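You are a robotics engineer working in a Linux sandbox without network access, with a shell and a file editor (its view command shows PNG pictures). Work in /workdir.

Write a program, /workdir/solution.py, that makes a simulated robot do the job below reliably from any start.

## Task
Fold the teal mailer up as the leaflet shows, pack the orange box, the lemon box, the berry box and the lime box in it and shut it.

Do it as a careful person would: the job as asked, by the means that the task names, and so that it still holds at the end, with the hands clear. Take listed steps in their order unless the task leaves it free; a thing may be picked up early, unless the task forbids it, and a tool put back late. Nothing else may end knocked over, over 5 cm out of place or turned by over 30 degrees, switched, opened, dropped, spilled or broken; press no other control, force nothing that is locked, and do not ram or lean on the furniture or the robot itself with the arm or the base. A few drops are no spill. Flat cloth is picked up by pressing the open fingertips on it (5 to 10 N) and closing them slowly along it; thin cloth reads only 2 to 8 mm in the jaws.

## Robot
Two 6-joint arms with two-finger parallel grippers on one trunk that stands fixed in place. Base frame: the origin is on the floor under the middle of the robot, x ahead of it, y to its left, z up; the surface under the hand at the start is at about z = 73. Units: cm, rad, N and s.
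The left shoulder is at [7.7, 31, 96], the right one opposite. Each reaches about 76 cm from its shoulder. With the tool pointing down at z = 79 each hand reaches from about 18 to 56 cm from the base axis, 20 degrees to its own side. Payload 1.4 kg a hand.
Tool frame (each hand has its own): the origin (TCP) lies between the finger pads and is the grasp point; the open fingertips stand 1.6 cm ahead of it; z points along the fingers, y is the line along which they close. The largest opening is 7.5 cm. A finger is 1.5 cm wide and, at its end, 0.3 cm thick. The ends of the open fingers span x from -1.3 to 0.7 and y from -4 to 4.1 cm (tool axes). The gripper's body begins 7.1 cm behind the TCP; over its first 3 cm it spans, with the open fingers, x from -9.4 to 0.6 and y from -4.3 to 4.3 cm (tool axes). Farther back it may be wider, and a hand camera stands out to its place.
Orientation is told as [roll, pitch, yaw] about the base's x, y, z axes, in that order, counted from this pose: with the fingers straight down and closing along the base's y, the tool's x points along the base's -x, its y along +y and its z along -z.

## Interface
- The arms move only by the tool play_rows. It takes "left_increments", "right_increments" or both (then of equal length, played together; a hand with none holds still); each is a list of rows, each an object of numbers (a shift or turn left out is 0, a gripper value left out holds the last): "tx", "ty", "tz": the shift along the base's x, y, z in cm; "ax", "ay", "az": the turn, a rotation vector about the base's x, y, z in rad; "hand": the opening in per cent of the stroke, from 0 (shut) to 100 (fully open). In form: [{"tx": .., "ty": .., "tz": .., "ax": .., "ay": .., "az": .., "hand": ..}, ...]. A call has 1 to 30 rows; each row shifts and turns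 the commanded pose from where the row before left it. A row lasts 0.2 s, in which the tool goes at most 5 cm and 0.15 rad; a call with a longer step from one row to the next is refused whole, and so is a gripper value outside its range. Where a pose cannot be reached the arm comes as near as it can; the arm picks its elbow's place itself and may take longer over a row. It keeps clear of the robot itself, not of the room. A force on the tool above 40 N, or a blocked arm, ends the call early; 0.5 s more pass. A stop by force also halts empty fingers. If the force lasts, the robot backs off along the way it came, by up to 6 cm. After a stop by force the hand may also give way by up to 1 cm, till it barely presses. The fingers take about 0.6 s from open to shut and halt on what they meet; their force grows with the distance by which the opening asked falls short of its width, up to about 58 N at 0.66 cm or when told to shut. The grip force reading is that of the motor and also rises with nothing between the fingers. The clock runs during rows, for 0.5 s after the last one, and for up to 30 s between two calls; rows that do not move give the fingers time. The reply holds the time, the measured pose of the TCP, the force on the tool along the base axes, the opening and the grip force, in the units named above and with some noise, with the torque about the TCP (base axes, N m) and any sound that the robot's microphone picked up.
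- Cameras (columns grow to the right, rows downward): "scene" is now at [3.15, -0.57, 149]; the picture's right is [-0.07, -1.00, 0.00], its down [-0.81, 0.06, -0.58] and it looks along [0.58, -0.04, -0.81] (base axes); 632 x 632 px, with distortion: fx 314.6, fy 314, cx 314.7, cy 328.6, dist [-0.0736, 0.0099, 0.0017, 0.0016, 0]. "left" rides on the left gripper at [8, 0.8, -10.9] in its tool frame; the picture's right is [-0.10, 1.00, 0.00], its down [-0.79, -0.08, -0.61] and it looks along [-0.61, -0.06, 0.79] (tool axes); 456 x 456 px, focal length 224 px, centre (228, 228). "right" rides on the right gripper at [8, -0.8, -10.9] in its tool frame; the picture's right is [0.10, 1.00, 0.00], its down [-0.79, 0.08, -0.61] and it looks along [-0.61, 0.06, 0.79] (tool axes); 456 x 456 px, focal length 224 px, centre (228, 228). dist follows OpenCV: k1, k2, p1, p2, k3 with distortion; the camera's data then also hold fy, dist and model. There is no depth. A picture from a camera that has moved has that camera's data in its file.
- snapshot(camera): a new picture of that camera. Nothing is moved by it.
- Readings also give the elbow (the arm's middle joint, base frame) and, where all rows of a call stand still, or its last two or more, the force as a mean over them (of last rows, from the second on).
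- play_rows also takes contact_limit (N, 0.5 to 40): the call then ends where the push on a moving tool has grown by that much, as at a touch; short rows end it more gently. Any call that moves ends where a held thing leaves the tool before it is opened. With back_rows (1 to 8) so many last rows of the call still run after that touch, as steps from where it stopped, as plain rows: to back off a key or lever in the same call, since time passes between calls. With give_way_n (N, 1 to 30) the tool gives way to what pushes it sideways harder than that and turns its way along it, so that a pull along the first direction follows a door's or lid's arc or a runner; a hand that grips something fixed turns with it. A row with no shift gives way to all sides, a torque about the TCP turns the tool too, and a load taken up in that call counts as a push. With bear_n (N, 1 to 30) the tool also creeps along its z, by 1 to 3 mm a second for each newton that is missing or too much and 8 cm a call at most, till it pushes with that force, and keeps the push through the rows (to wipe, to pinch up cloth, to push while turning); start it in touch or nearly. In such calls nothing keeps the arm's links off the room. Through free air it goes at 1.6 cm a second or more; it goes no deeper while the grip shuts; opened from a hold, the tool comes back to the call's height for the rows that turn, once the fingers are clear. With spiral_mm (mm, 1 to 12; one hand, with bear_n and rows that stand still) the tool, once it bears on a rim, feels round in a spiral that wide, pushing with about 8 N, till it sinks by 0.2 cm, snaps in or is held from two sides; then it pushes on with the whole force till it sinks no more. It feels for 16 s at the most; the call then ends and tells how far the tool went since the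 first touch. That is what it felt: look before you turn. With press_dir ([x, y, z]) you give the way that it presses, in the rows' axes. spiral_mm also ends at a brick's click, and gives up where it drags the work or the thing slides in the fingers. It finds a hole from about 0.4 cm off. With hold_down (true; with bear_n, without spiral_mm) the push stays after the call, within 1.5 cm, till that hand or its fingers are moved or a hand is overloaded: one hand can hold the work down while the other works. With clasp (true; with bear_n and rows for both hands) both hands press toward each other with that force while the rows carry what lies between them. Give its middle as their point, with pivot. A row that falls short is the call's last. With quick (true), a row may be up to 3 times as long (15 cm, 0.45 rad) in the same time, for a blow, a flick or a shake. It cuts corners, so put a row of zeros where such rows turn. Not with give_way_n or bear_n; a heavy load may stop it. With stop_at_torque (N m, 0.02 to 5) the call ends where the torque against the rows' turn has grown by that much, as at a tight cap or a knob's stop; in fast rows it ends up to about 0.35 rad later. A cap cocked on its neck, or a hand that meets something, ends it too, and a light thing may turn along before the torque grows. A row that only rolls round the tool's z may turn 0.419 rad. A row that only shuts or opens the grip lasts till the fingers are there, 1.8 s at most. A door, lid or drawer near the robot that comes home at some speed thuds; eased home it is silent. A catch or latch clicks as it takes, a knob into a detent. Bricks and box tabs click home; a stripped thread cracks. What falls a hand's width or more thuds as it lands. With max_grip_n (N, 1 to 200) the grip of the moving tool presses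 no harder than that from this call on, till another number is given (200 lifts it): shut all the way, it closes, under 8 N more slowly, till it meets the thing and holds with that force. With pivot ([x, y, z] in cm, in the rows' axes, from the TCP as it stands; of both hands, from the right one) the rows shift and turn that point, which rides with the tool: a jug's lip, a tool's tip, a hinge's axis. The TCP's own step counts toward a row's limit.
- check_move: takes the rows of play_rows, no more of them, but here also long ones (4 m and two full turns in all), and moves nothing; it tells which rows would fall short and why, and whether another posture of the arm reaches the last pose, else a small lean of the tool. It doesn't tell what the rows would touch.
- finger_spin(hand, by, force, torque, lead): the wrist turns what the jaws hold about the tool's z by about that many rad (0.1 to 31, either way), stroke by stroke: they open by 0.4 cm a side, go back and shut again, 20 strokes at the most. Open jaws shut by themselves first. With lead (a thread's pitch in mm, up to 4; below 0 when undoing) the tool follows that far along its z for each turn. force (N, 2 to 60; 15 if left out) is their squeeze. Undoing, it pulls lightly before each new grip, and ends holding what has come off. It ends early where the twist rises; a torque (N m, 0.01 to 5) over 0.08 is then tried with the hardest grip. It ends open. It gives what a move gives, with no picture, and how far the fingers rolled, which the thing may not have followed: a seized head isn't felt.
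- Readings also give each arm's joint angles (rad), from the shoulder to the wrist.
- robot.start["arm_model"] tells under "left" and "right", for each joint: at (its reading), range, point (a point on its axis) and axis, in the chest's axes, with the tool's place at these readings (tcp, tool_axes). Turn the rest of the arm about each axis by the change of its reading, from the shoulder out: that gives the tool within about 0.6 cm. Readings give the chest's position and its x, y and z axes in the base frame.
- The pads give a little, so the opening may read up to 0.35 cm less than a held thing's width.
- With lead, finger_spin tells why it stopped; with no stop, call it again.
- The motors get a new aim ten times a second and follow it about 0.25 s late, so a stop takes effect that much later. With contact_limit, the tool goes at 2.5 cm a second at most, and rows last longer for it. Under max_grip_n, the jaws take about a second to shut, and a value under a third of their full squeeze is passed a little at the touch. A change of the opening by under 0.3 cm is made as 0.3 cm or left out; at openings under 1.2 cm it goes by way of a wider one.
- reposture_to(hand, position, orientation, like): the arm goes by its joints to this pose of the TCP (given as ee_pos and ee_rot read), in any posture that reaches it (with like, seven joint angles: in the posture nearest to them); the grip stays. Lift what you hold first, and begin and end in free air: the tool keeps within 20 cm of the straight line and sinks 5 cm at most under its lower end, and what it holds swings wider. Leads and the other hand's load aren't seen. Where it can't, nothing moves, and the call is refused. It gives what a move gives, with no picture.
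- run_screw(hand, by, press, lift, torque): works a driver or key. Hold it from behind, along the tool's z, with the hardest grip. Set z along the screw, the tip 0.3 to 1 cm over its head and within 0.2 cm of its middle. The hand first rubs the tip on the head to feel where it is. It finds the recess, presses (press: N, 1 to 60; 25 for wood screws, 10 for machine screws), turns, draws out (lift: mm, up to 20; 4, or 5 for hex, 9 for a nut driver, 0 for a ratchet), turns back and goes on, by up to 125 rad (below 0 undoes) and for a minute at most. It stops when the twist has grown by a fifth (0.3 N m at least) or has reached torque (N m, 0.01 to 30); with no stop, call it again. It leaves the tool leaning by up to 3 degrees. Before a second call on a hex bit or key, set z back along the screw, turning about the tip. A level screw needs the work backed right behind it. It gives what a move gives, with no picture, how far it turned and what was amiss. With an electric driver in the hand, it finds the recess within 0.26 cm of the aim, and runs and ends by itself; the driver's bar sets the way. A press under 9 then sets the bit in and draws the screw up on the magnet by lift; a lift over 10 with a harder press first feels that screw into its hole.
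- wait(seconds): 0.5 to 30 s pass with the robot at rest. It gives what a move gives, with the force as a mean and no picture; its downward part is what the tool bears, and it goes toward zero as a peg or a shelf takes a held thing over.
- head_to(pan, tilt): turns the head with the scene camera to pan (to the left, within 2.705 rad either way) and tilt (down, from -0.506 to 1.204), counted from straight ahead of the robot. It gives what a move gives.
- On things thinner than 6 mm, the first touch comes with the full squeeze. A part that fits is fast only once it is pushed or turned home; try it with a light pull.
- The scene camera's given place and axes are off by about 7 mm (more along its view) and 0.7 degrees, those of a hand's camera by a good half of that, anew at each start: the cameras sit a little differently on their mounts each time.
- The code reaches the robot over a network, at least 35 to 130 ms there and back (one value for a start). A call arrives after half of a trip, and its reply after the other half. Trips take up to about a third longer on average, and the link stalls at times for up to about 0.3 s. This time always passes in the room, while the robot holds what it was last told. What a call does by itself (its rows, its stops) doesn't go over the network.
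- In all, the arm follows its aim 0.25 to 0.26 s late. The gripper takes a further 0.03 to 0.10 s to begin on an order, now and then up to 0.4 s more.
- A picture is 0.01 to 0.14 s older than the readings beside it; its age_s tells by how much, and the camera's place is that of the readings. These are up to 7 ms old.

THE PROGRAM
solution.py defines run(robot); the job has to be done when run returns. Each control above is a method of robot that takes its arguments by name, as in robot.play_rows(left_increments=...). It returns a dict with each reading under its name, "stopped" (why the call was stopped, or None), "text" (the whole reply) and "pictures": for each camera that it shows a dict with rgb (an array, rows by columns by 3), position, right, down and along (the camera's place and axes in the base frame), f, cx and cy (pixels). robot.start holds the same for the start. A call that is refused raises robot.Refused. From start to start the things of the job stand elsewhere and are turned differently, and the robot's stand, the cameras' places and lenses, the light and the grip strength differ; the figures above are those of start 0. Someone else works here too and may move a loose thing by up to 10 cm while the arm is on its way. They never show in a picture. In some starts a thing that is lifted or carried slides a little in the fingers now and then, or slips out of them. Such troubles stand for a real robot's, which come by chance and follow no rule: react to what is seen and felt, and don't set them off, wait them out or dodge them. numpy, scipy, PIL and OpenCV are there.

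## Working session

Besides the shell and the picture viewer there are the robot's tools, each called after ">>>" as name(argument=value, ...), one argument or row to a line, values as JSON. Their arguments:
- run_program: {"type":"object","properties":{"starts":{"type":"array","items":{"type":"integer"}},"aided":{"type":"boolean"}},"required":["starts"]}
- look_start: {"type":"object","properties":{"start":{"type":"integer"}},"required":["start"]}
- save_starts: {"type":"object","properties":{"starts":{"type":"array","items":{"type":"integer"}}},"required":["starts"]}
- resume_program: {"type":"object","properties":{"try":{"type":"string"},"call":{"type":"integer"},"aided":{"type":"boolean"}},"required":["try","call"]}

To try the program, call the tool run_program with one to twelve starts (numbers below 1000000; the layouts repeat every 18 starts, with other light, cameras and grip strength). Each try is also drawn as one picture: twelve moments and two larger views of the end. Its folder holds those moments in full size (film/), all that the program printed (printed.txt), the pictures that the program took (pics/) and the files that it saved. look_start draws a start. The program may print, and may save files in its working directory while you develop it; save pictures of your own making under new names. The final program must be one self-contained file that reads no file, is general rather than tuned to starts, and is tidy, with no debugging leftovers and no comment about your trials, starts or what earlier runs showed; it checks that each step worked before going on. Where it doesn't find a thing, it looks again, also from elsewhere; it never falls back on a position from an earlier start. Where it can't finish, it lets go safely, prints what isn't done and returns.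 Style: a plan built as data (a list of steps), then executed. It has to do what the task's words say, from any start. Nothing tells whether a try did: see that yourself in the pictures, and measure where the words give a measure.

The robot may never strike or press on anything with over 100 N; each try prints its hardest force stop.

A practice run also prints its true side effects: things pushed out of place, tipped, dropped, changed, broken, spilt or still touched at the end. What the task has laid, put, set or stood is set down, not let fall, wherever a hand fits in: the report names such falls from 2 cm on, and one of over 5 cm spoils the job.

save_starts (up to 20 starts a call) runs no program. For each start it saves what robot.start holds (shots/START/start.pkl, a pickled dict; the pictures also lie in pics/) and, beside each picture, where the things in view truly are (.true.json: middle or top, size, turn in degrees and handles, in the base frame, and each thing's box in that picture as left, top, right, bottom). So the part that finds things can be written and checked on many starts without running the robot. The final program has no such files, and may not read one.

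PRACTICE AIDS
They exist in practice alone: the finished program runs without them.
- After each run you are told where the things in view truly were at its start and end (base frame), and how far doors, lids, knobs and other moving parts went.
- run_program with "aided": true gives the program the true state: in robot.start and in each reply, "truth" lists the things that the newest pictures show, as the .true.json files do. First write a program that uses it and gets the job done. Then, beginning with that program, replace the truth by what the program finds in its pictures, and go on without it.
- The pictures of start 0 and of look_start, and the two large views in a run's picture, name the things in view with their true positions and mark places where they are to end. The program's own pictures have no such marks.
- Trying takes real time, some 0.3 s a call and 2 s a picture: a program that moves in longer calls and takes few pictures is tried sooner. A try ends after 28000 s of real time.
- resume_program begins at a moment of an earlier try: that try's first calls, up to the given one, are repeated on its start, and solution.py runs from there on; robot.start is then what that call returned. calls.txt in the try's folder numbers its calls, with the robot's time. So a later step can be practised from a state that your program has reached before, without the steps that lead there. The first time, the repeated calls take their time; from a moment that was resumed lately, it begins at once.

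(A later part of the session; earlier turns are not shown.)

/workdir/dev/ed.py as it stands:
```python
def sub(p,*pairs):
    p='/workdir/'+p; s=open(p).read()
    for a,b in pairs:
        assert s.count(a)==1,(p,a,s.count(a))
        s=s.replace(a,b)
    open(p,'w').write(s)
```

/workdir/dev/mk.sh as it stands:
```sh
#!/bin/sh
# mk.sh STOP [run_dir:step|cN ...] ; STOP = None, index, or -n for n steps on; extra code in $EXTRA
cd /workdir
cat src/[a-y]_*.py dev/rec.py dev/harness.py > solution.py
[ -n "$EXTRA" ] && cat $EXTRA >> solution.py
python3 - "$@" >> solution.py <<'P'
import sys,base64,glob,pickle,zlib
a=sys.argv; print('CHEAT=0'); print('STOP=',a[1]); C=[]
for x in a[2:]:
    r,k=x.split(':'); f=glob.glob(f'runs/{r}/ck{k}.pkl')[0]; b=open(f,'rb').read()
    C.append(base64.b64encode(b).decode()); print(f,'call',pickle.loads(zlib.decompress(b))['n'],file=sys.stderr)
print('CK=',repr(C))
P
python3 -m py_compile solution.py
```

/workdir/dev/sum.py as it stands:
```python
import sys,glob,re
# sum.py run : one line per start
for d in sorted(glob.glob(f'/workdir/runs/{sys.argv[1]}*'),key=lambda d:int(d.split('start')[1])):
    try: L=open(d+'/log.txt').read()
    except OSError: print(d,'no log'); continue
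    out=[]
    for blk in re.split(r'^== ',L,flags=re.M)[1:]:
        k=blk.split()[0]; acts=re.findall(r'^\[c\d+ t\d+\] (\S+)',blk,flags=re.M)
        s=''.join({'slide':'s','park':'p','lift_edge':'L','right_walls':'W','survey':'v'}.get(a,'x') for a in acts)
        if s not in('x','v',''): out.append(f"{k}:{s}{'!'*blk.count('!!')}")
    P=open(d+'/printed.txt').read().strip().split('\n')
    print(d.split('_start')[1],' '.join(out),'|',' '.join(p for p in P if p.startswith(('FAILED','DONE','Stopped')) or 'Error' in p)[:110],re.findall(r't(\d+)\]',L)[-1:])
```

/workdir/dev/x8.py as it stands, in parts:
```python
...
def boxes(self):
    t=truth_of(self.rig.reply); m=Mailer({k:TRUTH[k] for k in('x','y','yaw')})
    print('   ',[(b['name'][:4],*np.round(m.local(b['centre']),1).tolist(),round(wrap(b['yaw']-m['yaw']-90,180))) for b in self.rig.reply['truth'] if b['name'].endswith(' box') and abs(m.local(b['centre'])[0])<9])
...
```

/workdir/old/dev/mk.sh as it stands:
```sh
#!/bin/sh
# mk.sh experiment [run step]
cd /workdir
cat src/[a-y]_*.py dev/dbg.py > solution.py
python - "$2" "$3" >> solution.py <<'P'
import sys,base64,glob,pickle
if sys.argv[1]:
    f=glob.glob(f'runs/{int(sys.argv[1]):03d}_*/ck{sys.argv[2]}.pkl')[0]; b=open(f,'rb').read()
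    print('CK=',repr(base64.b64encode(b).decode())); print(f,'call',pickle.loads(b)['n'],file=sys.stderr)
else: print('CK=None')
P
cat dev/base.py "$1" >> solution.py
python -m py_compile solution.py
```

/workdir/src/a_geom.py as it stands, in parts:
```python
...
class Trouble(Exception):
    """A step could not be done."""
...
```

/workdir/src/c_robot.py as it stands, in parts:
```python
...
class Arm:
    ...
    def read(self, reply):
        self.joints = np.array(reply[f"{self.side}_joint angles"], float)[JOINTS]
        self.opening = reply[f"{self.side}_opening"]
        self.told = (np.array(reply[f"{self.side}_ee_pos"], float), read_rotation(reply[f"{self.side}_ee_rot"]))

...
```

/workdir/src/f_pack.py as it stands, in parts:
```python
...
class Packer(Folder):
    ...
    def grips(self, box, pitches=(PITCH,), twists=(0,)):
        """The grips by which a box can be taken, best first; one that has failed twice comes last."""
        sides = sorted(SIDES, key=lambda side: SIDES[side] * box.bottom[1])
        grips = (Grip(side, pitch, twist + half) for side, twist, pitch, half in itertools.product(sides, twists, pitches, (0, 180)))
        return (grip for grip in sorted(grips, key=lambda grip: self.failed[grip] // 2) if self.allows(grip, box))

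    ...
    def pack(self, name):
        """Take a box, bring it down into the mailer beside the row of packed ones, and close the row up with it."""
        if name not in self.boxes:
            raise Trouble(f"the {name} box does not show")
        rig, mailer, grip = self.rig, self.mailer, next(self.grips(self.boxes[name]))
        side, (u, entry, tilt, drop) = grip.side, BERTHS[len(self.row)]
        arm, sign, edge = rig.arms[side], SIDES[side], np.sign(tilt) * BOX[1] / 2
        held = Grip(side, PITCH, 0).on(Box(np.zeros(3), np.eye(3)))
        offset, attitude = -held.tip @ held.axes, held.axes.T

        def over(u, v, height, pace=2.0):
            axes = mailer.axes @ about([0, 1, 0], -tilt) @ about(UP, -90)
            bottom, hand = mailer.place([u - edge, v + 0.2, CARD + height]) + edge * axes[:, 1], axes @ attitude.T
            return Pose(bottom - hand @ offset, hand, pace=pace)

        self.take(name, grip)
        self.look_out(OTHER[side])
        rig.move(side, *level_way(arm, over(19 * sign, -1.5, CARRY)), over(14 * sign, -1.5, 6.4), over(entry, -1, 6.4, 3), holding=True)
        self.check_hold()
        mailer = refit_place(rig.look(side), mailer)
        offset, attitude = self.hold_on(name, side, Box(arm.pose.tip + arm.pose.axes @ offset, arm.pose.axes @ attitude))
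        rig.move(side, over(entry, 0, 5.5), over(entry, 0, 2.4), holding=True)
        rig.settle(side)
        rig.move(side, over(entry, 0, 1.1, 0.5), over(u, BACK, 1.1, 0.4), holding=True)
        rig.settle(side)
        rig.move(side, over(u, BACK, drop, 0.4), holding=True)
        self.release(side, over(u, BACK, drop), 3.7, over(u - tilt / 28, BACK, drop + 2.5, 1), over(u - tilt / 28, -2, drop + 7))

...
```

```bash
cd /workdir && cat > /tmp/e.py <<'E'
exec(open('/workdir/dev/ed.py').read())
sub('src/f_pack.py',('''        if name not in self.boxes:
            raise Trouble(f"the {name} box does not show")
        rig, mailer, grip = self.rig, self.mailer, next(self.grips(self.boxes[name]))
''','''        rig, mailer, grip = self.rig, self.mailer, name in self.boxes and next(self.grips(self.boxes[name]), None)
        if not grip:
            raise Trouble(f"the {name} box does not show within reach")
'''))
E
python3 /tmp/e.py; sh dev/mk.sh None
```

```text
(no output)
```

>>> run_program(
  starts=[29,31,42,45,46,50,51,52],
  aided=true,
)

```text
start 29: the program ran to its end; ended at 1210 s after 629 calls; force stops 1, the hardest at 40 N; side effects: none; picture: runs/156_start29/film.png
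truly, at the start (base frame, cm): teal mailer middle [28.3, -8.4, 73.1], turned -90.0 degrees; orange box middle [26.4, 13.1, 73.9], turned -13.0 degrees; teal mailer inside top [28.7, -8.3, 73.2], turned -90.0 degrees; lemon box middle [42.1, -37.9, 73.9], turned -35.0 degrees; berry box middle [43.9, 6.7, 74.0], turned 130.0 degrees; lime box middle [25.2, -37.6, 73.9], turned 4.0 degrees; teal mailer right inner wall middle [28.3, -24.5, 73.1], turned to -0.0 degrees (shut 90.0, open 0.0); teal mailer left wall top middle [28.2, 5.2, 73.1], turned to 0.0 degrees (shut 90.0, open 0.0); teal mailer left outer wall middle [28.3, 2.4, 73.1], turned to 0.0 degrees (shut 90.0, open 0.0); teal mailer right wall top middle [28.3, -21.9, 73.1], turned to -0.0 degrees (shut 90.0, open 0.0); teal mailer left inner wall middle [28.2, 7.8, 73.1], turned to 0.0 degrees (shut 90.0, open 0.0); teal mailer left front ear middle [21.0, 1.8, 73.1], turned to -0.0 degrees (shut 90.0, open 0.0); teal mailer left back ear middle [35.5, 1.8, 73.1], turned to 0.0 degrees (shut 90.0, open 0.0); teal mailer right outer wall middle [28.3, -19.1, 73.1], turned to -0.0 degrees (shut 90.0, open 0.0); teal mailer right back ear middle [35.5, -18.5, 73.1], turned to 0.0 degrees (shut 90.0, open 0.0); teal mailer right front ear middle [21.1, -18.5, 73.1], turned to -0.0 degrees (shut 90.0, open 0.0)
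truly, at the end (base frame, cm): teal mailer middle [42.5, -5.2, 73.1], turned -90.0 degrees; orange box middle [53.3, 19.0, 73.9], turned 1.0 degrees; teal mailer inside top [42.9, -5.2, 73.2], turned -90.0 degrees; lemon box middle [42.1, -37.9, 73.9], turned -35.0 degrees; berry box middle [35.4, -44.1, 73.9], turned -179.0 degrees; lime box middle [25.2, -37.6, 73.9], turned 4.0 degrees; mill crank middle [39.0, 40.3, 76.1], turned -90.0 degrees; ring burr middle [33.5, 48.5, 74.3], turned -120.0 degrees; cracked liner middle [39.5, -59.0, 81.7], turned 90.0 degrees; domed thumb nut middle [45.0, 37.0, 75.0], turned 90.0 degrees; mill spindle middle [51.0, 43.5, 80.0], turned 90.0 degrees; setting wheel middle [45.0, 43.3, 74.4], turned 90.0 degrees; parts board middle [45.0, 40.0, 74.1], turned -90.0 degrees; cone burr middle [51.0, 37.0, 75.1], turned 90.0 degrees; teal mailer right inner wall middle [42.5, -21.4, 73.2], turned to 0.1 degrees (shut 90.0, open 0.0); mill body middle [47.0, 60.0, 76.5], turned -90.0 degrees
truly, parts that move: teal mailer right inner wall turns from 90 (shut) to 0 (open) degrees: -0 at the start, -0.1 to 0.1 on the way, 0.1 at the end; teal mailer left wall top turns from 90 (shut) to 0 (open) degrees: 0 at the start, -0.4 to 0.2 on the way, -0.1 at the end; teal mailer left outer wall turns from 90 (shut) to 0 (open) degrees: 0 at the start, -0.9 to 2.2 on the way, -0 at the end; teal mailer right wall top turns from 90 (shut) to 0 (open) degrees: -0 at the start, -0.1 to 1.8 on the way, 1 at the end; teal mailer left inner wall turns from 90 (shut) to 0 (open) degrees: 0 at the start, 0 to 0.6 on the way, 0.1 at the end; teal mailer left front ear turns from 90 (shut) to 0 (open) degrees: -0 at the start, -28.1 to 150.8 on the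 way, 89.1 at the end; teal mailer left back ear turns from 90 (shut) to 0 (open) degrees: 0 at the start, -1.4 to 132.4 on the way, 75.1 at the end; teal mailer right outer wall turns from 90 (shut) to 0 (open) degrees: -0 at the start, -1.6 to 0.4 on the way, 0 at the end
raise the back wall: a move was cut short: stopped in row 15 (left hand): the force on the tool passed its limit at 40 N (the readings are from after the stop); the commanded pose is now the measured one
raise the back wall: a pose was out of reach
crease the back wall: a pose was out of reach
crease the back wall: a pose was out of reach
crease the back wall: a pose was out of reach
crease the back wall: a pose was out of reach
flatten the right wing: the right hand cannot reach [ 55.6 -18.   86.6]
flatten the right wing: the right hand cannot reach [ 55.4 -18.   86.7]
flatten the right wing: the right hand cannot reach [ 55.5 -18.   86.6]
flatten the right wing: the right hand cannot reach [ 55.5 -18.   86.7]
FAILED 12 could not flatten the right wing
c 629 cpu 187 {'survey': 2, 'park': 2, 'slide first': 3, 'lift_edge front': 3, 'lift_edge right wing': 2, 'raise_back': 2, 'crease_back': 4, 'slide upright': 4, 'crease_front': 2, 'crease_ears right': 4, 'flatten_wing': 4}

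start 31: the program ran to its end; ended at 440 s after 255 calls; force stops 0; side effects: none; picture: runs/156_start31/film.png
truly, at the start (base frame, cm): teal mailer middle [25.4, 5.1, 73.1], turned -85.0 degrees; orange box middle [48.3, 23.4, 73.9], turned -137.0 degrees; teal mailer inside top [25.8, 5.2, 73.2], turned -85.0 degrees; lemon box middle [35.0, -25.8, 73.9], turned -14.0 degrees; berry box middle [36.1, 34.0, 73.9], turned -129.0 degrees; lime box middle [54.0, -22.0, 73.9], turned -68.0 degrees; teal mailer left lid wing middle [39.4, 15.6, 73.1], turned to 0.0 degrees (shut 90.0, open 0.0); teal mailer right inner wall middle [26.7, -11.0, 73.1], turned to -0.0 degrees (shut 90.0, open 0.0); teal mailer right back ear middle [33.4, -4.4, 73.1], turned to 0.0 degrees (shut 90.0, open 0.0); teal mailer left back ear middle [31.7, 15.8, 73.1], turned to 0.0 degrees (shut 90.0, open 0.0); teal mailer right wall top middle [26.5, -8.3, 73.1], turned to -0.0 degrees (shut 90.0, open 0.0); teal mailer right lid wing middle [40.9, -2.9, 73.1], turned to 0.0 degrees (shut 90.0, open 0.0); teal mailer right outer wall middle [26.3, -5.6, 73.1], turned to -0.0 degrees (shut 90.0, open 0.0); teal mailer left inner wall middle [24.0, 21.3, 73.1], turned to -0.0 degrees (shut 90.0, open 0.0); teal mailer left wall top middle [24.3, 18.6, 73.1], turned to -0.0 degrees (shut 90.0, open 0.0); teal mailer left outer wall middle [24.5, 15.9, 73.1], turned to -0.0 degrees (shut 90.0, open 0.0)
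truly, at the end (base frame, cm): teal mailer middle [31.6, 3.0, 73.1], turned -58.0 degrees; orange box middle [52.3, 26.4, 73.9], turned 179.0 degrees; teal mailer inside top [31.9, 3.2, 73.2], turned -58.0 degrees; lemon box middle [35.0, -25.8, 73.9], turned -14.0 degrees; berry box middle [36.1, 34.0, 73.9], turned -129.0 degrees; lime box middle [37.2, -34.0, 73.9], turned 0.0 degrees; cracked liner middle [39.5, -44.0, 81.7], turned 90.0 degrees; flask cup middle [37.5, -60.0, 89.6], turned -90.0 degrees; flask casing middle [37.5, -60.0, 80.5], turned -90.0 degrees; mill crank middle [39.0, 55.3, 76.1], turned -90.0 degrees; domed thumb nut middle [45.0, 52.0, 75.0], turned 90.0 degrees; ring burr middle [33.5, 63.5, 74.3], turned -120.0 degrees; parts board middle [45.0, 55.0, 74.1], turned -90.0 degrees; setting wheel middle [45.0, 58.3, 74.4], turned 90.0 degrees; teal mailer left inner wall middle [23.0, 16.8, 73.1], turned to -0.0 degrees (shut 90.0, open 0.0); mill spindle middle [51.0, 58.5, 80.0], turned 90.0 degrees
truly, parts that move: teal mailer left lid wing turns from 90 (shut) to 0 (open) degrees: 0 at the start, 0 to 0.2 on the way, 0.2 at the end; teal mailer right inner wall turns from 90 (shut) to 0 (open) degrees: -0 at the start, -0 to -0 on the way, -0 at the end; teal mailer right back ear turns from 90 (shut) to 0 (open) degrees: 0 at the start, 0 to 0.2 on the way, 0.2 at the end; teal mailer left back ear turns from 90 (shut) to 0 (open) degrees: 0 at the start, 0 to 0.2 on the way, 0 at the end; teal mailer right wall top turns from 90 (shut) to 0 (open) degrees: -0 at the start, -0 to 0.3 on the way, 0.3 at the end; teal mailer right lid wing turns from 90 (shut) to 0 (open) degrees: 0 at the start, 0 to 0.1 on the way, 0.1 at the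 end; teal mailer right outer wall turns from 90 (shut) to 0 (open) degrees: -0 at the start, -0 to 0.1 on the way, 0.1 at the end; teal mailer left inner wall turns from 90 (shut) to 0 (open) degrees: -0 at the start, -0 to -0 on the way, -0 at the end
lift the front wall's edge: a pose was out of reach
lift the front wall's edge: a pose was out of reach
lift the front wall's edge: a pose was out of reach
lift the front wall's edge: a pose was out of reach
lift the front wall's edge: a pose was out of reach
lift the front wall's edge: a pose was out of reach
lift the front wall's edge: a pose was out of reach
lift the front wall's edge: a pose was out of reach
lift the front wall's edge: a pose was out of reach
lift the front wall's edge: a pose was out of reach
FAILED 4 could not lift the front wall's edge
c 255 cpu 102 {'survey': 2, 'park': 2, 'slide first': 2, 'lift_edge front': 10}

start 42: the program ran to its end; ended at 1728 s after 925 calls; force stops 0; side effects: none; picture: runs/156_start42/film.png
truly, at the start (base frame, cm): teal mailer middle [33.7, -12.1, 73.1], turned -125.0 degrees; orange box middle [38.4, 22.9, 73.9], turned 16.0 degrees; teal mailer inside top [34.0, -12.3, 73.2], turned -125.0 degrees; lemon box middle [35.7, -34.9, 73.9], turned 110.0 degrees; berry box middle [59.0, 20.3, 73.9], turned 101.0 degrees; lime box middle [51.1, -29.2, 74.1], turned 41.0 degrees; teal mailer right back ear middle [33.8, -24.6, 73.1], turned to 0.0 degrees (shut 90.0, open 0.0); teal mailer right outer wall middle [27.5, -21.0, 73.1], turned to 0.0 degrees (shut 90.0, open 0.0); teal mailer right wall top middle [25.9, -23.2, 73.1], turned to -0.0 degrees (shut 90.0, open 0.0); teal mailer back wall middle [39.7, -16.4, 73.1], turned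 to -0.0 degrees (shut 90.0, open 0.0); teal mailer right inner wall middle [24.4, -25.4, 73.1], turned to -0.0 degrees (shut 90.0, open 0.0); teal mailer right lid wing middle [40.5, -28.2, 73.1], turned to 0.0 degrees (shut 90.0, open 0.0); teal mailer right front ear middle [21.9, -16.3, 73.1], turned to 0.0 degrees (shut 90.0, open 0.0); teal mailer lid middle [45.7, -20.5, 73.1], turned to -0.0 degrees (shut 90.0, open 0.0); teal mailer front wall middle [27.6, -7.9, 73.1], turned to 0.0 degrees (shut 90.0, open 0.0); teal mailer left front ear middle [33.6, 0.3, 73.1], turned to -0.0 degrees (shut 90.0, open 0.0)
truly, at the end (base frame, cm): cracked liner middle [39.5, -49.0, 81.7], turned 90.0 degrees; flask cup middle [37.5, -65.0, 89.6], turned -90.0 degrees; mill crank middle [39.0, 50.3, 76.1], turned -90.0 degrees; domed thumb nut middle [45.0, 47.0, 75.0], turned 90.0 degrees; ring burr middle [33.5, 58.5, 74.3], turned -120.0 degrees; flask casing middle [37.5, -65.0, 80.5], turned -90.0 degrees; parts board middle [45.0, 50.0, 74.1], turned -90.0 degrees; mill spindle middle [51.0, 53.5, 80.0], turned 90.0 degrees; setting wheel middle [45.0, 53.3, 74.4], turned 90.0 degrees; cone burr middle [51.0, 47.0, 75.1], turned 90.0 degrees; teal mailer right wall top middle [43.4, -9.0, 78.1], turned to 93.6 degrees (shut 90.0, open 0.0); mill body middle [47.0, 70.0, 76.5], turned -90.0 degrees; teal mailer right outer wall middle [43.4, -9.2, 75.6], turned to 89.5 degrees (shut 90.0, open 0.0); teal mailer right inner wall middle [43.4, -8.7, 75.6], turned to 85.6 degrees (shut 90.0, open 0.0); teal mailer left wall top middle [43.0, 7.2, 78.1], turned to 91.9 degrees (shut 90.0, open 0.0); teal mailer left outer wall middle [43.0, 7.4, 75.6], turned to 89.5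 degrees (shut 90.0, open 0.0)
truly, parts that move: teal mailer right back ear turns from 90 (shut) to 0 (open) degrees: 0 at the start, -10 to 146.6 on the way, 89.4 at the end; teal mailer right outer wall turns from 90 (shut) to 0 (open) degrees: 0 at the start, -0.2 to 90.5 on the way, 89.5 at the end; teal mailer right wall top turns from 90 (shut) to 0 (open) degrees: -0 at the start, -0.1 to 101.5 on the way, 93.6 at the end; teal mailer back wall turns from 90 (shut) to 0 (open) degrees: -0 at the start, -0.2 to 145.4 on the way, 90 at the end; teal mailer right inner wall turns from 90 (shut) to 0 (open) degrees: -0 at the start, -0.1 to 107.2 on the way, 85.6 at the end; teal mailer right lid wing turns from 90 (shut) to 0 (open) degrees: 0 at the start, -20.2 to 141.3 on the way, 88.8 at the end; teal mailer right front ear turns from 90 (shut) to 0 (open) degrees: 0 at the start, -12.5 to 151.7 on the way, 89.4 at the end; teal mailer lid turns from 90 (shut) to 0 (open) degrees: -0 at the start, -39.7 to 91.1 on the way, 91.1 at the end
DONE 26
c 925 cpu 240 {'survey': 2, 'park': 5, 'slide first': 4, 'lift_edge front': 6, 'lift_edge right wing': 2, 'slide upright': 3, 'lift_edge right inner': 2, 'lift_edge left inner': 2}

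start 45: the program ran to its end; ended at 1567 s after 835 calls; force stops 0; side effects: none; picture: runs/156_start45/film.png
truly, at the start (base frame, cm): teal mailer middle [28.0, -2.5, 73.1], turned -90.0 degrees; orange box middle [39.0, 30.8, 73.9], turned 124.0 degrees; teal mailer inside top [28.4, -2.5, 73.2], turned -90.0 degrees; lemon box middle [38.3, -18.2, 73.9], turned -162.0 degrees; berry box middle [50.4, 26.1, 73.9], turned -176.0 degrees; lime box middle [52.3, -29.6, 73.9], turned 120.0 degrees; teal mailer right back ear middle [35.2, -12.6, 73.1], turned to 0.0 degrees (shut 90.0, open 0.0); teal mailer right lid wing middle [42.9, -11.8, 73.1], turned to 0.0 degrees (shut 90.0, open 0.0); teal mailer right wall top middle [28.0, -16.0, 73.1], turned to -0.0 degrees (shut 90.0, open 0.0); teal mailer right outer wall middle [28.0, -13.3, 73.1], turned to -0.0 degrees (shut 90.0, open 0.0); teal mailer right inner wall middle [28.0, -18.7, 73.1], turned to -0.0 degrees (shut 90.0, open 0.0); teal mailer left inner wall middle [28.1, 13.7, 73.1], turned to -0.0 degrees (shut 90.0, open 0.0); teal mailer left back ear middle [35.3, 7.7, 73.1], turned to 0.0 degrees (shut 90.0, open 0.0); teal mailer left wall top middle [28.1, 11.1, 73.1], turned to -0.0 degrees (shut 90.0, open 0.0); teal mailer left outer wall middle [28.0, 8.3, 73.1], turned to -0.0 degrees (shut 90.0, open 0.0); teal mailer back wall middle [35.4, -2.5, 73.1], turned to -0.0 degrees (shut 90.0, open 0.0)
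truly, at the end (base frame, cm): cracked liner middle [39.5, -49.0, 81.7], turned 90.0 degrees; flask cup middle [37.5, -65.0, 89.6], turned -90.0 degrees; mill crank middle [39.0, 50.3, 76.1], turned -90.0 degrees; domed thumb nut middle [45.0, 47.0, 75.0], turned 90.0 degrees; ring burr middle [33.5, 58.5, 74.3], turned -120.0 degrees; parts board middle [45.0, 50.0, 74.1], turned -90.0 degrees; mill spindle middle [51.0, 53.5, 80.0], turned 90.0 degrees; setting wheel middle [45.0, 53.3, 74.4], turned 90.0 degrees; flask casing middle [37.5, -65.0, 80.5], turned -90.0 degrees; cone burr middle [51.0, 47.0, 75.1], turned 90.0 degrees; teal mailer right wall top middle [43.9, -9.0, 78.1], turned to 93.7 degrees (shut 90.0, open 0.0); mill body middle [47.0, 70.0, 76.5], turned -90.0 degrees; teal mailer left wall top middle [43.7, 7.1, 78.1], turned to 87.5 degrees (shut 90.0, open 0.0); teal mailer right outer wall middle [43.9, -9.3, 75.6], turned to 89.5 degrees (shut 90.0, open 0.0); teal mailer right inner wall middle [43.9, -8.8, 75.6], turned to 85.5 degrees (shut 90.0, open 0.0); teal mailer left outer wall middle [43.7, 7.3, 75.6], turned to 89.5 degrees (shut 90.0, open 0.0)
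truly, parts that move: teal mailer right back ear turns from 90 (shut) to 0 (open) degrees: 0 at the start, -10.3 to 143.1 on the way, 89.4 at the end; teal mailer right lid wing turns from 90 (shut) to 0 (open) degrees: 0 at the start, -19.7 to 149.5 on the way, 88.8 at the end; teal mailer right wall top turns from 90 (shut) to 0 (open) degrees: -0 at the start, -0.1 to 101.5 on the way, 93.7 at the end; teal mailer right outer wall turns from 90 (shut) to 0 (open) degrees: -0 at the start, -0.2 to 90.6 on the way, 89.5 at the end; teal mailer right inner wall turns from 90 (shut) to 0 (open) degrees: -0 at the start, -0.1 to 107.1 on the way, 85.5 at the end; teal mailer left inner wall turns from 90 (shut) to 0 (open) degrees: -0 at the start, -0.9 to 107.6 on the way, 91.7 at the end; teal mailer left back ear turns from 90 (shut) to 0 (open) degrees: 0 at the start, -10.3 to 146.1 on the way, 89.4 at the end; teal mailer left wall top turns from 90 (shut) to 0 (open) degrees: -0 at the start, -0.7 to 101.7 on the way, 87.5 at the end
FAILED 25 could not press the lid shut
c 835 cpu 211 {'survey': 2, 'park': 2, 'slide first': 3, 'lift_edge front': 5, 'slide upright': 3, 'lift_edge left inner': 2, 'press_lid': 4}

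start 46: the program ran to its end; ended at 1582 s after 851 calls; force stops 0; side effects: none; picture: runs/156_start46/film.png
truly, at the start (base frame, cm): teal mailer middle [43.1, -2.2, 73.1], turned 40.0 degrees; orange box middle [62.1, 13.2, 73.9], turned -167.0 degrees; teal mailer inside top [42.9, -1.9, 73.2], turned 40.0 degrees; lemon box middle [56.5, -44.8, 73.9], turned 177.0 degrees; berry box middle [67.2, 22.1, 73.9], turned 8.0 degrees; lime box middle [53.9, -30.7, 73.9], turned -55.0 degrees; teal mailer left inner wall middle [30.7, -12.6, 73.1], turned to -0.0 degrees (shut 90.0, open 0.0); teal mailer left front ear middle [40.0, -14.3, 73.1], turned to -0.0 degrees (shut 90.0, open 0.0); teal mailer left wall top middle [32.8, -10.9, 73.1], turned to -0.0 degrees (shut 90.0, open 0.0); teal mailer left outer wall middle [34.9, -9.2, 73.1], turned to -0.0 degrees (shut 90.0, open 0.0); teal mailer left back ear middle [30.7, -3.2, 73.1], turned to 0.0 degrees (shut 90.0, open 0.0); teal mailer front wall middle [47.9, -7.9, 73.1], turned to 0.0 degrees (shut 90.0, open 0.0); ring burr middle [43.5, 53.5, 74.3], turned -120.0 degrees; mill crank middle [49.0, 45.3, 76.1], turned -90.0 degrees; teal mailer left lid wing middle [26.5, 3.2, 73.1], turned to 0.0 degrees (shut 90.0, open 0.0); teal mailer back wall middle [38.4, 3.5, 73.1], turned to -0.0 degrees (shut 90.0, open 0.0)
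truly, at the end (base frame, cm): cracked liner middle [49.5, -54.0, 81.7], turned 90.0 degrees; ring burr middle [43.5, 53.5, 74.3], turned -120.0 degrees; mill crank middle [49.0, 45.3, 76.1], turned -90.0 degrees; flask cup middle [47.5, -70.0, 89.6], turned -90.0 degrees; domed thumb nut middle [55.0, 42.0, 75.0], turned 90.0 degrees; setting wheel middle [55.0, 48.3, 74.4], turned 90.0 degrees; parts board middle [55.0, 45.0, 74.1], turned -90.0 degrees; teal mailer right wall top middle [43.0, -13.3, 78.1], turned to 91.1 degrees (shut 90.0, open 0.0); mill spindle middle [61.0, 48.5, 80.0], turned 90.0 degrees; teal mailer right outer wall middle [43.1, -13.5, 75.6], turned to 89.5 degrees (shut 90.0, open 0.0); teal mailer right inner wall middle [43.0, -13.0, 75.7], turned to 88.1 degrees (shut 90.0, open 0.0); flask casing middle [47.5, -70.0, 80.5], turned -90.0 degrees; cone burr middle [61.0, 42.0, 75.1], turned 90.0 degrees; teal mailer front wall middle [37.8, -5.4, 75.6], turned to 89.1 degrees (shut 90.0, open 0.0)
truly, parts that move: teal mailer left inner wall turns from 90 (shut) to 0 (open) degrees: -0 at the start, -0 to 107.9 on the way, 88.4 at the end; teal mailer left front ear turns from 90 (shut) to 0 (open) degrees: -0 at the start, -21.7 to 151.6 on the way, 89.4 at the end; teal mailer left wall top turns from 90 (shut) to 0 (open) degrees: -0 at the start, -1.3 to 103.5 on the way, 90.8 at the end; teal mailer left outer wall turns from 90 (shut) to 0 (open) degrees: -0 at the start, -0.7 to 90.5 on the way, 89.5 at the end; teal mailer left back ear turns from 90 (shut) to 0 (open) degrees: 0 at the start, -7.8 to 140.8 on the way, 89.4 at the end; teal mailer front wall turns from 90 (shut) to 0 (open) degrees: 0 at the start, 0 to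 146.7 on the way, 89.1 at the end; teal mailer left lid wing turns from 90 (shut) to 0 (open) degrees: 0 at the start, 0 to 152.3 on the way, 89.8 at the end; teal mailer back wall turns from 90 (shut) to 0 (open) degrees: -0 at the start, -0.1 to 144.3 on the way, 90.3 at the end
lift the right side's edge: a move was cut short: stopped in row 4 (right hand): the held thing left the tool; the commanded pose is now the measured one
DONE 26
c 851 cpu 203 {'survey': 2, 'park': 2, 'slide first': 7, 'lift_edge front': 3, 'slide upright': 3, 'lift_edge right inner': 2}

start 50: the program ran to its end; ended at 1462 s after 793 calls; force stops 7, the hardest at 44 N; side effects: none; picture: runs/156_start50/film.png
truly, at the start (base frame, cm): teal mailer middle [32.0, 9.6, 73.1], turned -52.0 degrees; orange box middle [37.8, 31.5, 74.0], turned 98.0 degrees; teal mailer inside top [32.3, 9.8, 73.2], turned -52.0 degrees; lemon box middle [40.1, -31.8, 73.9], turned -134.0 degrees; berry box middle [56.4, 33.3, 73.9], turned 43.0 degrees; lime box middle [56.9, -20.8, 73.9], turned 138.0 degrees; teal mailer left back ear middle [31.4, 22.0, 73.1], turned to 0.0 degrees (shut 90.0, open 0.0); teal mailer back wall middle [37.8, 14.2, 73.1], turned to -0.0 degrees (shut 90.0, open 0.0); teal mailer left lid wing middle [37.9, 26.0, 73.1], turned to -0.0 degrees (shut 90.0, open 0.0); teal mailer left outer wall middle [25.3, 18.1, 73.1], turned to 0.0 degrees (shut 90.0, open 0.0); teal mailer left wall top middle [23.6, 20.3, 73.1], turned to 0.0 degrees (shut 90.0, open 0.0); teal mailer lid middle [43.5, 18.6, 73.1], turned to -0.0 degrees (shut 90.0, open 0.0); teal mailer left inner wall middle [22.0, 22.4, 73.1], turned to 0.0 degrees (shut 90.0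, open 0.0); teal mailer left front ear middle [20.0, 13.1, 73.1], turned to -0.0 degrees (shut 90.0, open 0.0); teal mailer tuck flap middle [49.0, 22.9, 73.1], turned to 0.0 degrees (shut 90.0, open 0.0); teal mailer front wall middle [26.2, 5.1, 73.1], turned to -0.0 degrees (shut 90.0, open 0.0)
truly, at the end (base frame, cm): teal mailer middle [42.2, 2.0, 73.1], turned -99.0 degrees; orange box middle [36.5, 34.7, 73.9], turned -180.0 degrees; teal mailer inside top [42.6, 1.9, 73.2], turned -99.0 degrees; lemon box middle [40.1, -31.8, 73.9], turned -134.0 degrees; berry box middle [56.4, 33.3, 73.9], turned 43.0 degrees; lime box middle [51.7, -26.2, 73.9], turned -179.0 degrees; flask cup middle [42.5, -60.0, 89.6], turned -90.0 degrees; cracked liner middle [44.5, -44.0, 81.7], turned 90.0 degrees; flask casing middle [42.5, -60.0, 80.5], turned -90.0 degrees; mill crank middle [44.0, 55.3, 76.1], turned -90.0 degrees; domed thumb nut middle [50.0, 52.0, 75.0], turned 90.0 degrees; ring burr middle [38.5, 63.5, 74.3], turned -120.0 degrees; teal mailer left inner wall middle [44.1, 14.2, 78.6], turned to 98.1 degrees (shut 90.0, open 0.0); parts board middle [50.0, 55.0, 74.1], turned -90.0 degrees; setting wheel middle [50.0, 58.3, 74.4], turned 90.0 degrees; teal mailer left wall top middle [44.1, 14.3, 76.2], turned to -41.2 degrees (shut 90.0, open 0.0)
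truly, parts that move: teal mailer left back ear turns from 90 (shut) to 0 (open) degrees: 0 at the start, -8.2 to 144.9 on the way, 86.6 at the end; teal mailer back wall turns from 90 (shut) to 0 (open) degrees: -0 at the start, -0.1 to 144.5 on the way, 90.6 at the end; teal mailer left lid wing turns from 90 (shut) to 0 (open) degrees: -0 at the start, -2.2 to 0.3 on the way, -1.1 at the end; teal mailer left outer wall turns from 90 (shut) to 0 (open) degrees: 0 at the start, -3.2 to 90.6 on the way, 38.8 at the end; teal mailer left wall top turns from 90 (shut) to 0 (open) degrees: 0 at the start, -140 to 56.5 on the way, -41.2 at the end; teal mailer lid turns from 90 (shut) to 0 (open) degrees: -0 at the start, -0.5 to 6.9 on the way, -0.1 at the end; teal mailer left inner wall turns from 90 (shut) to 0 (open) degrees: 0 at the start, 0 to 169 on the way, 98.1 at the end; teal mailer left front ear turns from 90 (shut) to 0 (open) degrees: -0 at the start, -27.6 to 154.7 on the way, 83.1 at the end
raise the back wall: a move was cut short: stopped in row 11 (right hand): the force on the tool passed its limit at 40 N (the readings are from after the stop); the commanded pose is now the measured one
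roll the left side over and latch it: a move was cut short: stopped in row 2 (left hand): the force on the tool passed its limit at 40 N (the readings are from after the stop); the commanded pose is now the measured one
FAILED 14 could not roll the left side over and latch it
c 793 cpu 164 {'survey': 2, 'park': 2, 'slide first': 2, 'lift_edge front': 2, 'raise_back': 2, 'slide upright': 5, 'lift_edge left inner': 2, 'latch_side left': 5}

start 51: the program ran to its end; ended at 1599 s after 888 calls; force stops 0; side effects: none; picture: runs/156_start51/film.png
truly, at the start (base frame, cm): teal mailer middle [41.1, 5.5, 73.1], turned 120.0 degrees; orange box middle [47.8, 30.1, 73.9], turned 137.0 degrees; teal mailer inside top [40.8, 5.3, 73.2], turned 120.0 degrees; lemon box middle [38.9, -32.0, 73.9], turned -2.0 degrees; berry box middle [64.4, 24.5, 73.9], turned -70.0 degrees; ring burr middle [43.5, 63.5, 74.3], turned -120.0 degrees; mill crank middle [49.0, 55.3, 76.1], turned -90.0 degrees; teal mailer tuck flap middle [22.3, -5.3, 73.1], turned to -0.0 degrees (shut 90.0, open 0.0); teal mailer left lid wing middle [32.9, -10.0, 73.1], turned to 0.0 degrees (shut 90.0, open 0.0); teal mailer lid middle [28.4, -1.9, 73.1], turned to -0.0 degrees (shut 90.0, open 0.0); domed thumb nut middle [55.0, 52.0, 75.0], turned 90.0 degrees; setting wheel middle [55.0, 58.3, 74.4], turned 90.0 degrees; teal mailer back wall middle [34.7, 1.8, 73.1], turned to -0.0 degrees (shut 90.0, open 0.0); teal mailer left back ear middle [39.9, -6.9, 73.1], turned to 0.0 degrees (shut 90.0, open 0.0); parts board middle [55.0, 55.0, 74.1], turned -90.0 degrees; teal mailer right lid wing middle [23.7, 6.1, 73.1], turned to 0.0 degrees (shut 90.0, open 0.0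)
truly, at the end (base frame, cm): flask cup middle [47.5, -60.0, 89.6], turned -90.0 degrees; cracked liner middle [49.5, -44.0, 81.7], turned 90.0 degrees; flask casing middle [47.5, -60.0, 80.5], turned -90.0 degrees; mill crank middle [49.0, 55.3, 76.1], turned -90.0 degrees; ring burr middle [43.5, 63.5, 74.3], turned -120.0 degrees; domed thumb nut middle [55.0, 52.0, 75.0], turned 90.0 degrees; teal mailer left wall top middle [41.8, 10.8, 78.1], turned to 89.2 degrees (shut 90.0, open 0.0); teal mailer left outer wall middle [41.8, 11.1, 75.6], turned to 89.5 degrees (shut 90.0, open 0.0); teal mailer left inner wall middle [41.8, 10.6, 75.7], turned to 90.0 degrees (shut 90.0, open 0.0); parts board middle [55.0, 55.0, 74.1], turned -90.0 degrees; setting wheel middle [55.0, 58.3, 74.4], turned 90.0 degrees; mill spindle middle [61.0, 58.5, 80.0], turned 90.0 degrees
truly, parts that move: teal mailer tuck flap turns from 90 (shut) to 0 (open) degrees: -0 at the start, -0 to 122.6 on the way, 88.4 at the end; teal mailer left lid wing turns from 90 (shut) to 0 (open) degrees: 0 at the start, 0 to 156.9 on the way, 92.5 at the end; teal mailer lid turns from 90 (shut) to 0 (open) degrees: -0 at the start, -44.1 to 91.1 on the way, 91.1 at the end; teal mailer back wall turns from 90 (shut) to 0 (open) degrees: -0 at the start, -0.2 to 142.1 on the way, 90.7 at the end; teal mailer left back ear turns from 90 (shut) to 0 (open) degrees: 0 at the start, -5.4 to 144.9 on the way, 89.4 at the end; teal mailer right lid wing turns from 90 (shut) to 0 (open) degrees: 0 at the start, -19.6 to 141.6 on the way, 88.8 at the end; teal mailer right inner wall turns from 90 (shut) to 0 (open) degrees: 0 at the start, -0.3 to 106.5 on the way, 89.2 at the end; teal mailer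 right wall top turns from 90 (shut) to 0 (open) degrees: -0 at the start, -0.1 to 92.8 on the way, 89.9 at the end
lift the left side's edge: a move was cut short: stopped in row 4 (left hand): the held thing left the tool; the commanded pose is now the measured one
lift the left side's edge: a move was cut short: stopped in row 4 (left hand): the held thing left the tool; the commanded pose is now the measured one
move the boxes aside: the berry box is not where it was
DONE 26
c 888 cpu 223 {'survey': 2, 'park': 3, 'slide first': 7, 'lift_edge front': 3, 'slide upright': 3, 'lift_edge right inner': 3, 'lift_edge left inner': 3}

start 52: the program ran to its end; ended at 1413 s after 765 calls; force stops 1, the hardest at 40 N; side effects: none; picture: runs/156_start52/film.png
truly, at the start (base frame, cm): teal mailer middle [33.4, -9.3, 73.1], turned -75.0 degrees; orange box middle [48.0, 18.7, 73.9], turned -109.0 degrees; teal mailer inside top [33.8, -9.2, 73.2], turned -75.0 degrees; lemon box middle [34.1, -36.2, 73.9], turned -3.0 degrees; berry box middle [50.1, 8.5, 74.0], turned -152.0 degrees; lime box middle [51.2, -33.7, 73.9], turned -22.0 degrees; mill crank middle [44.0, 45.3, 76.1], turned -90.0 degrees; ring burr middle [38.5, 53.5, 74.3], turned -120.0 degrees; teal mailer right inner wall middle [37.7, -25.0, 73.1], turned to -0.0 degrees (shut 90.0, open 0.0); teal mailer right wall top middle [37.0, -22.4, 73.1], turned to -0.0 degrees (shut 90.0, open 0.0); teal mailer right front ear middle [29.1, -21.0, 73.1], turned to -0.0 degrees (shut 90.0, open 0.0); domed thumb nut middle [50.0, 42.0, 75.0], turned 90.0 degrees; teal mailer right outer wall middle [36.3, -19.8, 73.1], turned to -0.0 degrees (shut 90.0, open 0.0); setting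 wheel middle [50.0, 48.3, 74.4], turned 90.0 degrees; mill spindle middle [56.0, 48.5, 80.0], turned 90.0 degrees; parts board middle [50.0, 45.0, 74.1], turned -90.0 degrees
truly, at the end (base frame, cm): cracked liner middle [44.5, -54.0, 81.7], turned 90.0 degrees; mill crank middle [44.0, 45.3, 76.1], turned -90.0 degrees; ring burr middle [38.5, 53.5, 74.3], turned -120.0 degrees; domed thumb nut middle [50.0, 42.0, 75.0], turned 90.0 degrees; flask cup middle [42.5, -70.0, 89.6], turned -90.0 degrees; setting wheel middle [50.0, 48.3, 74.4], turned 90.0 degrees; parts board middle [50.0, 45.0, 74.1], turned -90.0 degrees; mill spindle middle [56.0, 48.5, 80.0], turned 90.0 degrees; cone burr middle [56.0, 42.0, 75.1], turned 90.0 degrees; teal mailer right wall top middle [42.9, -12.7, 78.1], turned to 88.5 degrees (shut 90.0, open 0.0); flask casing middle [42.5, -70.0, 80.5], turned -90.0 degrees; teal mailer right outer wall middle [42.9, -12.9, 75.6], turned to 89.5 degrees (shut 90.0, open 0.0); teal mailer right inner wall middle [42.8, -12.4, 75.7], turned to 90.7 degrees (shut 90.0, open 0.0); mill body middle [52.0, 65.0, 76.5], turned -90.0 degrees; teal mailer front wall middle [37.2, -5.1, 75.6], turned to 89.1 degrees (shut 90.0, open 0.0)
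truly, parts that move: teal mailer right inner wall turns from 90 (shut) to 0 (open) degrees: -0 at the start, -0.1 to 105.9 on the way, 90.7 at the end; teal mailer right wall top turns from 90 (shut) to 0 (open) degrees: -0 at the start, -1.2 to 99 on the way, 88.5 at the end; teal mailer right front ear turns from 90 (shut) to 0 (open) degrees: -0 at the start, -29.5 to 153.6 on the way, 89.4 at the end; teal mailer right outer wall turns from 90 (shut) to 0 (open) degrees: -0 at the start, -0.4 to 90.5 on the way, 89.5 at the end; teal mailer left back ear turns from 90 (shut) to 0 (open) degrees: 0 at the start, -6.7 to 140.7 on the way, 89.4 at the end; teal mailer left outer wall turns from 90 (shut) to 0 (open) degrees: 0 at the start, -4 to 90.5 on the way, 89.5 at the end; teal mailer left wall top turns from 90 (shut) to 0 (open) degrees: 0 at the start, -1.4 to 103 on the way, 92.7 at the end; teal mailer left inner wall turns from 90 (shut) to 0 (open) degrees: 0 at the start, 0 to 106.5 on the way, 86.4 at the end
lift the left side's edge: a move was cut short: stopped in row 4 (left hand): the held thing left the tool; the commanded pose is now the measured one
DONE 26
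c 765 cpu 183 {'survey': 2, 'park': 3, 'lift_edge front': 3, 'slide upright': 2, 'lift_edge right inner': 2, 'lift_edge left inner': 2}
```

```bash
cd /workdir; python3 dev/sum.py 156; for s in 29; do echo "#### $s"; grep -v "^  o\|cal " runs/156_start$s/log.txt | cut -c1-260 | sed -n 12,75p; done
```

```text
29 1:ppsss 4:LLL 5:sLL 6:xx!! 7:xxxx!!!! 8:ss 9:xsx 10:xsxxx 12:xxxx!!!! | FAILED 12 could not flatten the right wing ['1184']
31 1:ppss 4:LLLLLLLLLL!!!!!!!!!! | FAILED 4 could not lift the front wall's edge ['410']
42 1:pppssppss 4:LLLLLL 5:sLL 8:s 13:LLWx 14:LLx 15:sx 21:sx | DONE 26 ['1672']
45 1:ppsss 4:LLLLL 5:sL 8:s 10:sx 13:LWx 14:LLx 16:sx 25:xxxx | FAILED 25 could not press the lid shut ['1541']
46 1:ppsssssss 4:LLL 5:L 8:s 13:LLWx! 14:Lx 16:sx 18:xx 20:sx | DONE 26 ['1523']
50 1:ppss 4:LL 5:L 6:xx! 8:s 13:LWx 14:LLxsxsxsxsx! | FAILED 14 could not roll the left side over and latch it ['1344']
51 1:psssssss 4:LLL 5:L 8:s 10:sx 13:LLLWx 14:LLLx!! 15:ppsx! | DONE 26 ['1543']
52 1:pps 4:LLL 5:L 8:s 13:LLWx 14:LLx! 15:px 17:sx | DONE 26 ['1357']
#### 29
[c88 t157] slide first
     -> x=31.0 y=-5.3 yaw=-60 ERR 
== 2 c101
[c101 t175] survey
== 3 c123
== 4 c123
[c123 t219] lift_edge front
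[c139 t254] lift_edge front
[c157 t285] lift_edge front
== 5 c175
[c175 t316] slide flat
     -> lw=-0 rfe=2 rbe=-1 rw=0 x=30.7 y=-5.2 yaw=-94 ERR 
[c188 t336] lift_edge right wing
[c205 t364] lift_edge right wing
== 6 c223
[c223 t397] raise_back
     STOP 236 stopped in row 15 (left hand): the force on the tool passed  ([36.37, -12.89, 82.65], [-3.1, 0.6, 0.1], 0.0)
     !! c237 a move was cut short: stopped in row 15 (left hand): the for 
     -> back=40 lid=-2 lr=-1 li=0 lw=2 rbe=3 rr=-0 ri=1 rw=24 x=27.6 y=-4.3 yaw=-102 ERR 
[c245 t436] raise_back
     !! c270 a pose was out of reach out of reach, approached as far as the arm can: row 4 (row 4: the arm would meet the robot's body; short by 0.4 cm and 0.035 rad)
     -> back=69 lid=-3 rw=24 ERR lid-5
== 7 c278
[c278 t500] crease_back
     !! c288 a pose was out of reach out of reach, approached as far as the arm can: row 21 (row 21: the arm would meet the robot's body; short by 0.6 cm and 0.052 rad)
     -> back=74 lid=-2 ERR 
[c296 t533] crease_back
     !! c308 a pose was out of reach out of reach, approached as far as the arm can: row 21 (row 21: the arm would meet the robot's body; short by 0.6 cm and 0.052 rad)
     -> back=75 lid=-2 tuck=5 ERR tuck+4 rbe+4
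[c316 t567] crease_back
     !! c327 a pose was out of reach out of reach, approached as far as the arm can: row 21 (row 21: the arm would meet the robot's body; short by 0.7 cm and 0.052 rad)
     -> back=77 lid=-2 lw=1 rbe=1 ERR tuck+4
[c335 t600] crease_back
     !! c347 a pose was out of reach out of reach, approached as far as the arm can: row 21 (row 21: the arm would meet the robot's body; short by 0.6 cm and 0.052 rad)
     -> back=78 lid=-2 tuck=3 rw=21 ERR 
== 8 c355
[c355 t634] slide upright
     -> back=69 lw=2 x=40.5 y=-5.2 yaw=-97 ERR 
[c368 t656] slide upright
     -> rfe=4 rw=26 x=41.3 y=-5.0 yaw=-90 ERR rfe+4 rw+4
== 9 c381
[c381 t672] crease_front
     -> front=45 lfe=1 rfe=0 x=42.6 yaw=-82 ERR 
[c403 t717] slide upright
     -> lbe=-2 lr=-4 li=0 x=42.3 y=-5.1 yaw=-89 ERR 
[c414 t733] crease_front
     -> front=93 lfe=-16 lbe=2 lr=-2 li=2 rfe=-15 rr=-1 ri=1 ERR 
== 10 c436
[c436 t779] crease_ears right
     -> front=91 back=58 tuck=4 lfe=-14 rfe=19 rbe=52 x=43.1 yaw=-84 ERR 
[c463 t856] slide upright
     -> front=94 back=60 lid=-4 tuck=8 rbe=49 x=42.0 y=-5.0 yaw=-90 ERR 
[c478 t877] crease_ears right
     -> front=84 back=55 tuck=6 rfe=91 rbe=53 ro=-1 ri=3 rw=21 ERR 
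[c506 t950] crease_ears right
     -> front=82 back=58 lid=-3 rfe=90 rbe=56 rw=23 ERR 
[c526 t1001] crease_ears right
     -> front=83 back=58 tuck=7 lfe=-11 rfe=91 rbe=83 ro=3 rr=-5 ERR rr-6
== 11 c543
[c543 t1049] crease_ears left
     -> front=80 back=53 lfe=92 lbe=76 rfe=93 rr=-7 ri=0 ERR rr-8
== 12 c573
[c573 t1130] flatten_wing
     !! c579 the right hand cannot reach [ 55.6 -18.   86.6] 
```

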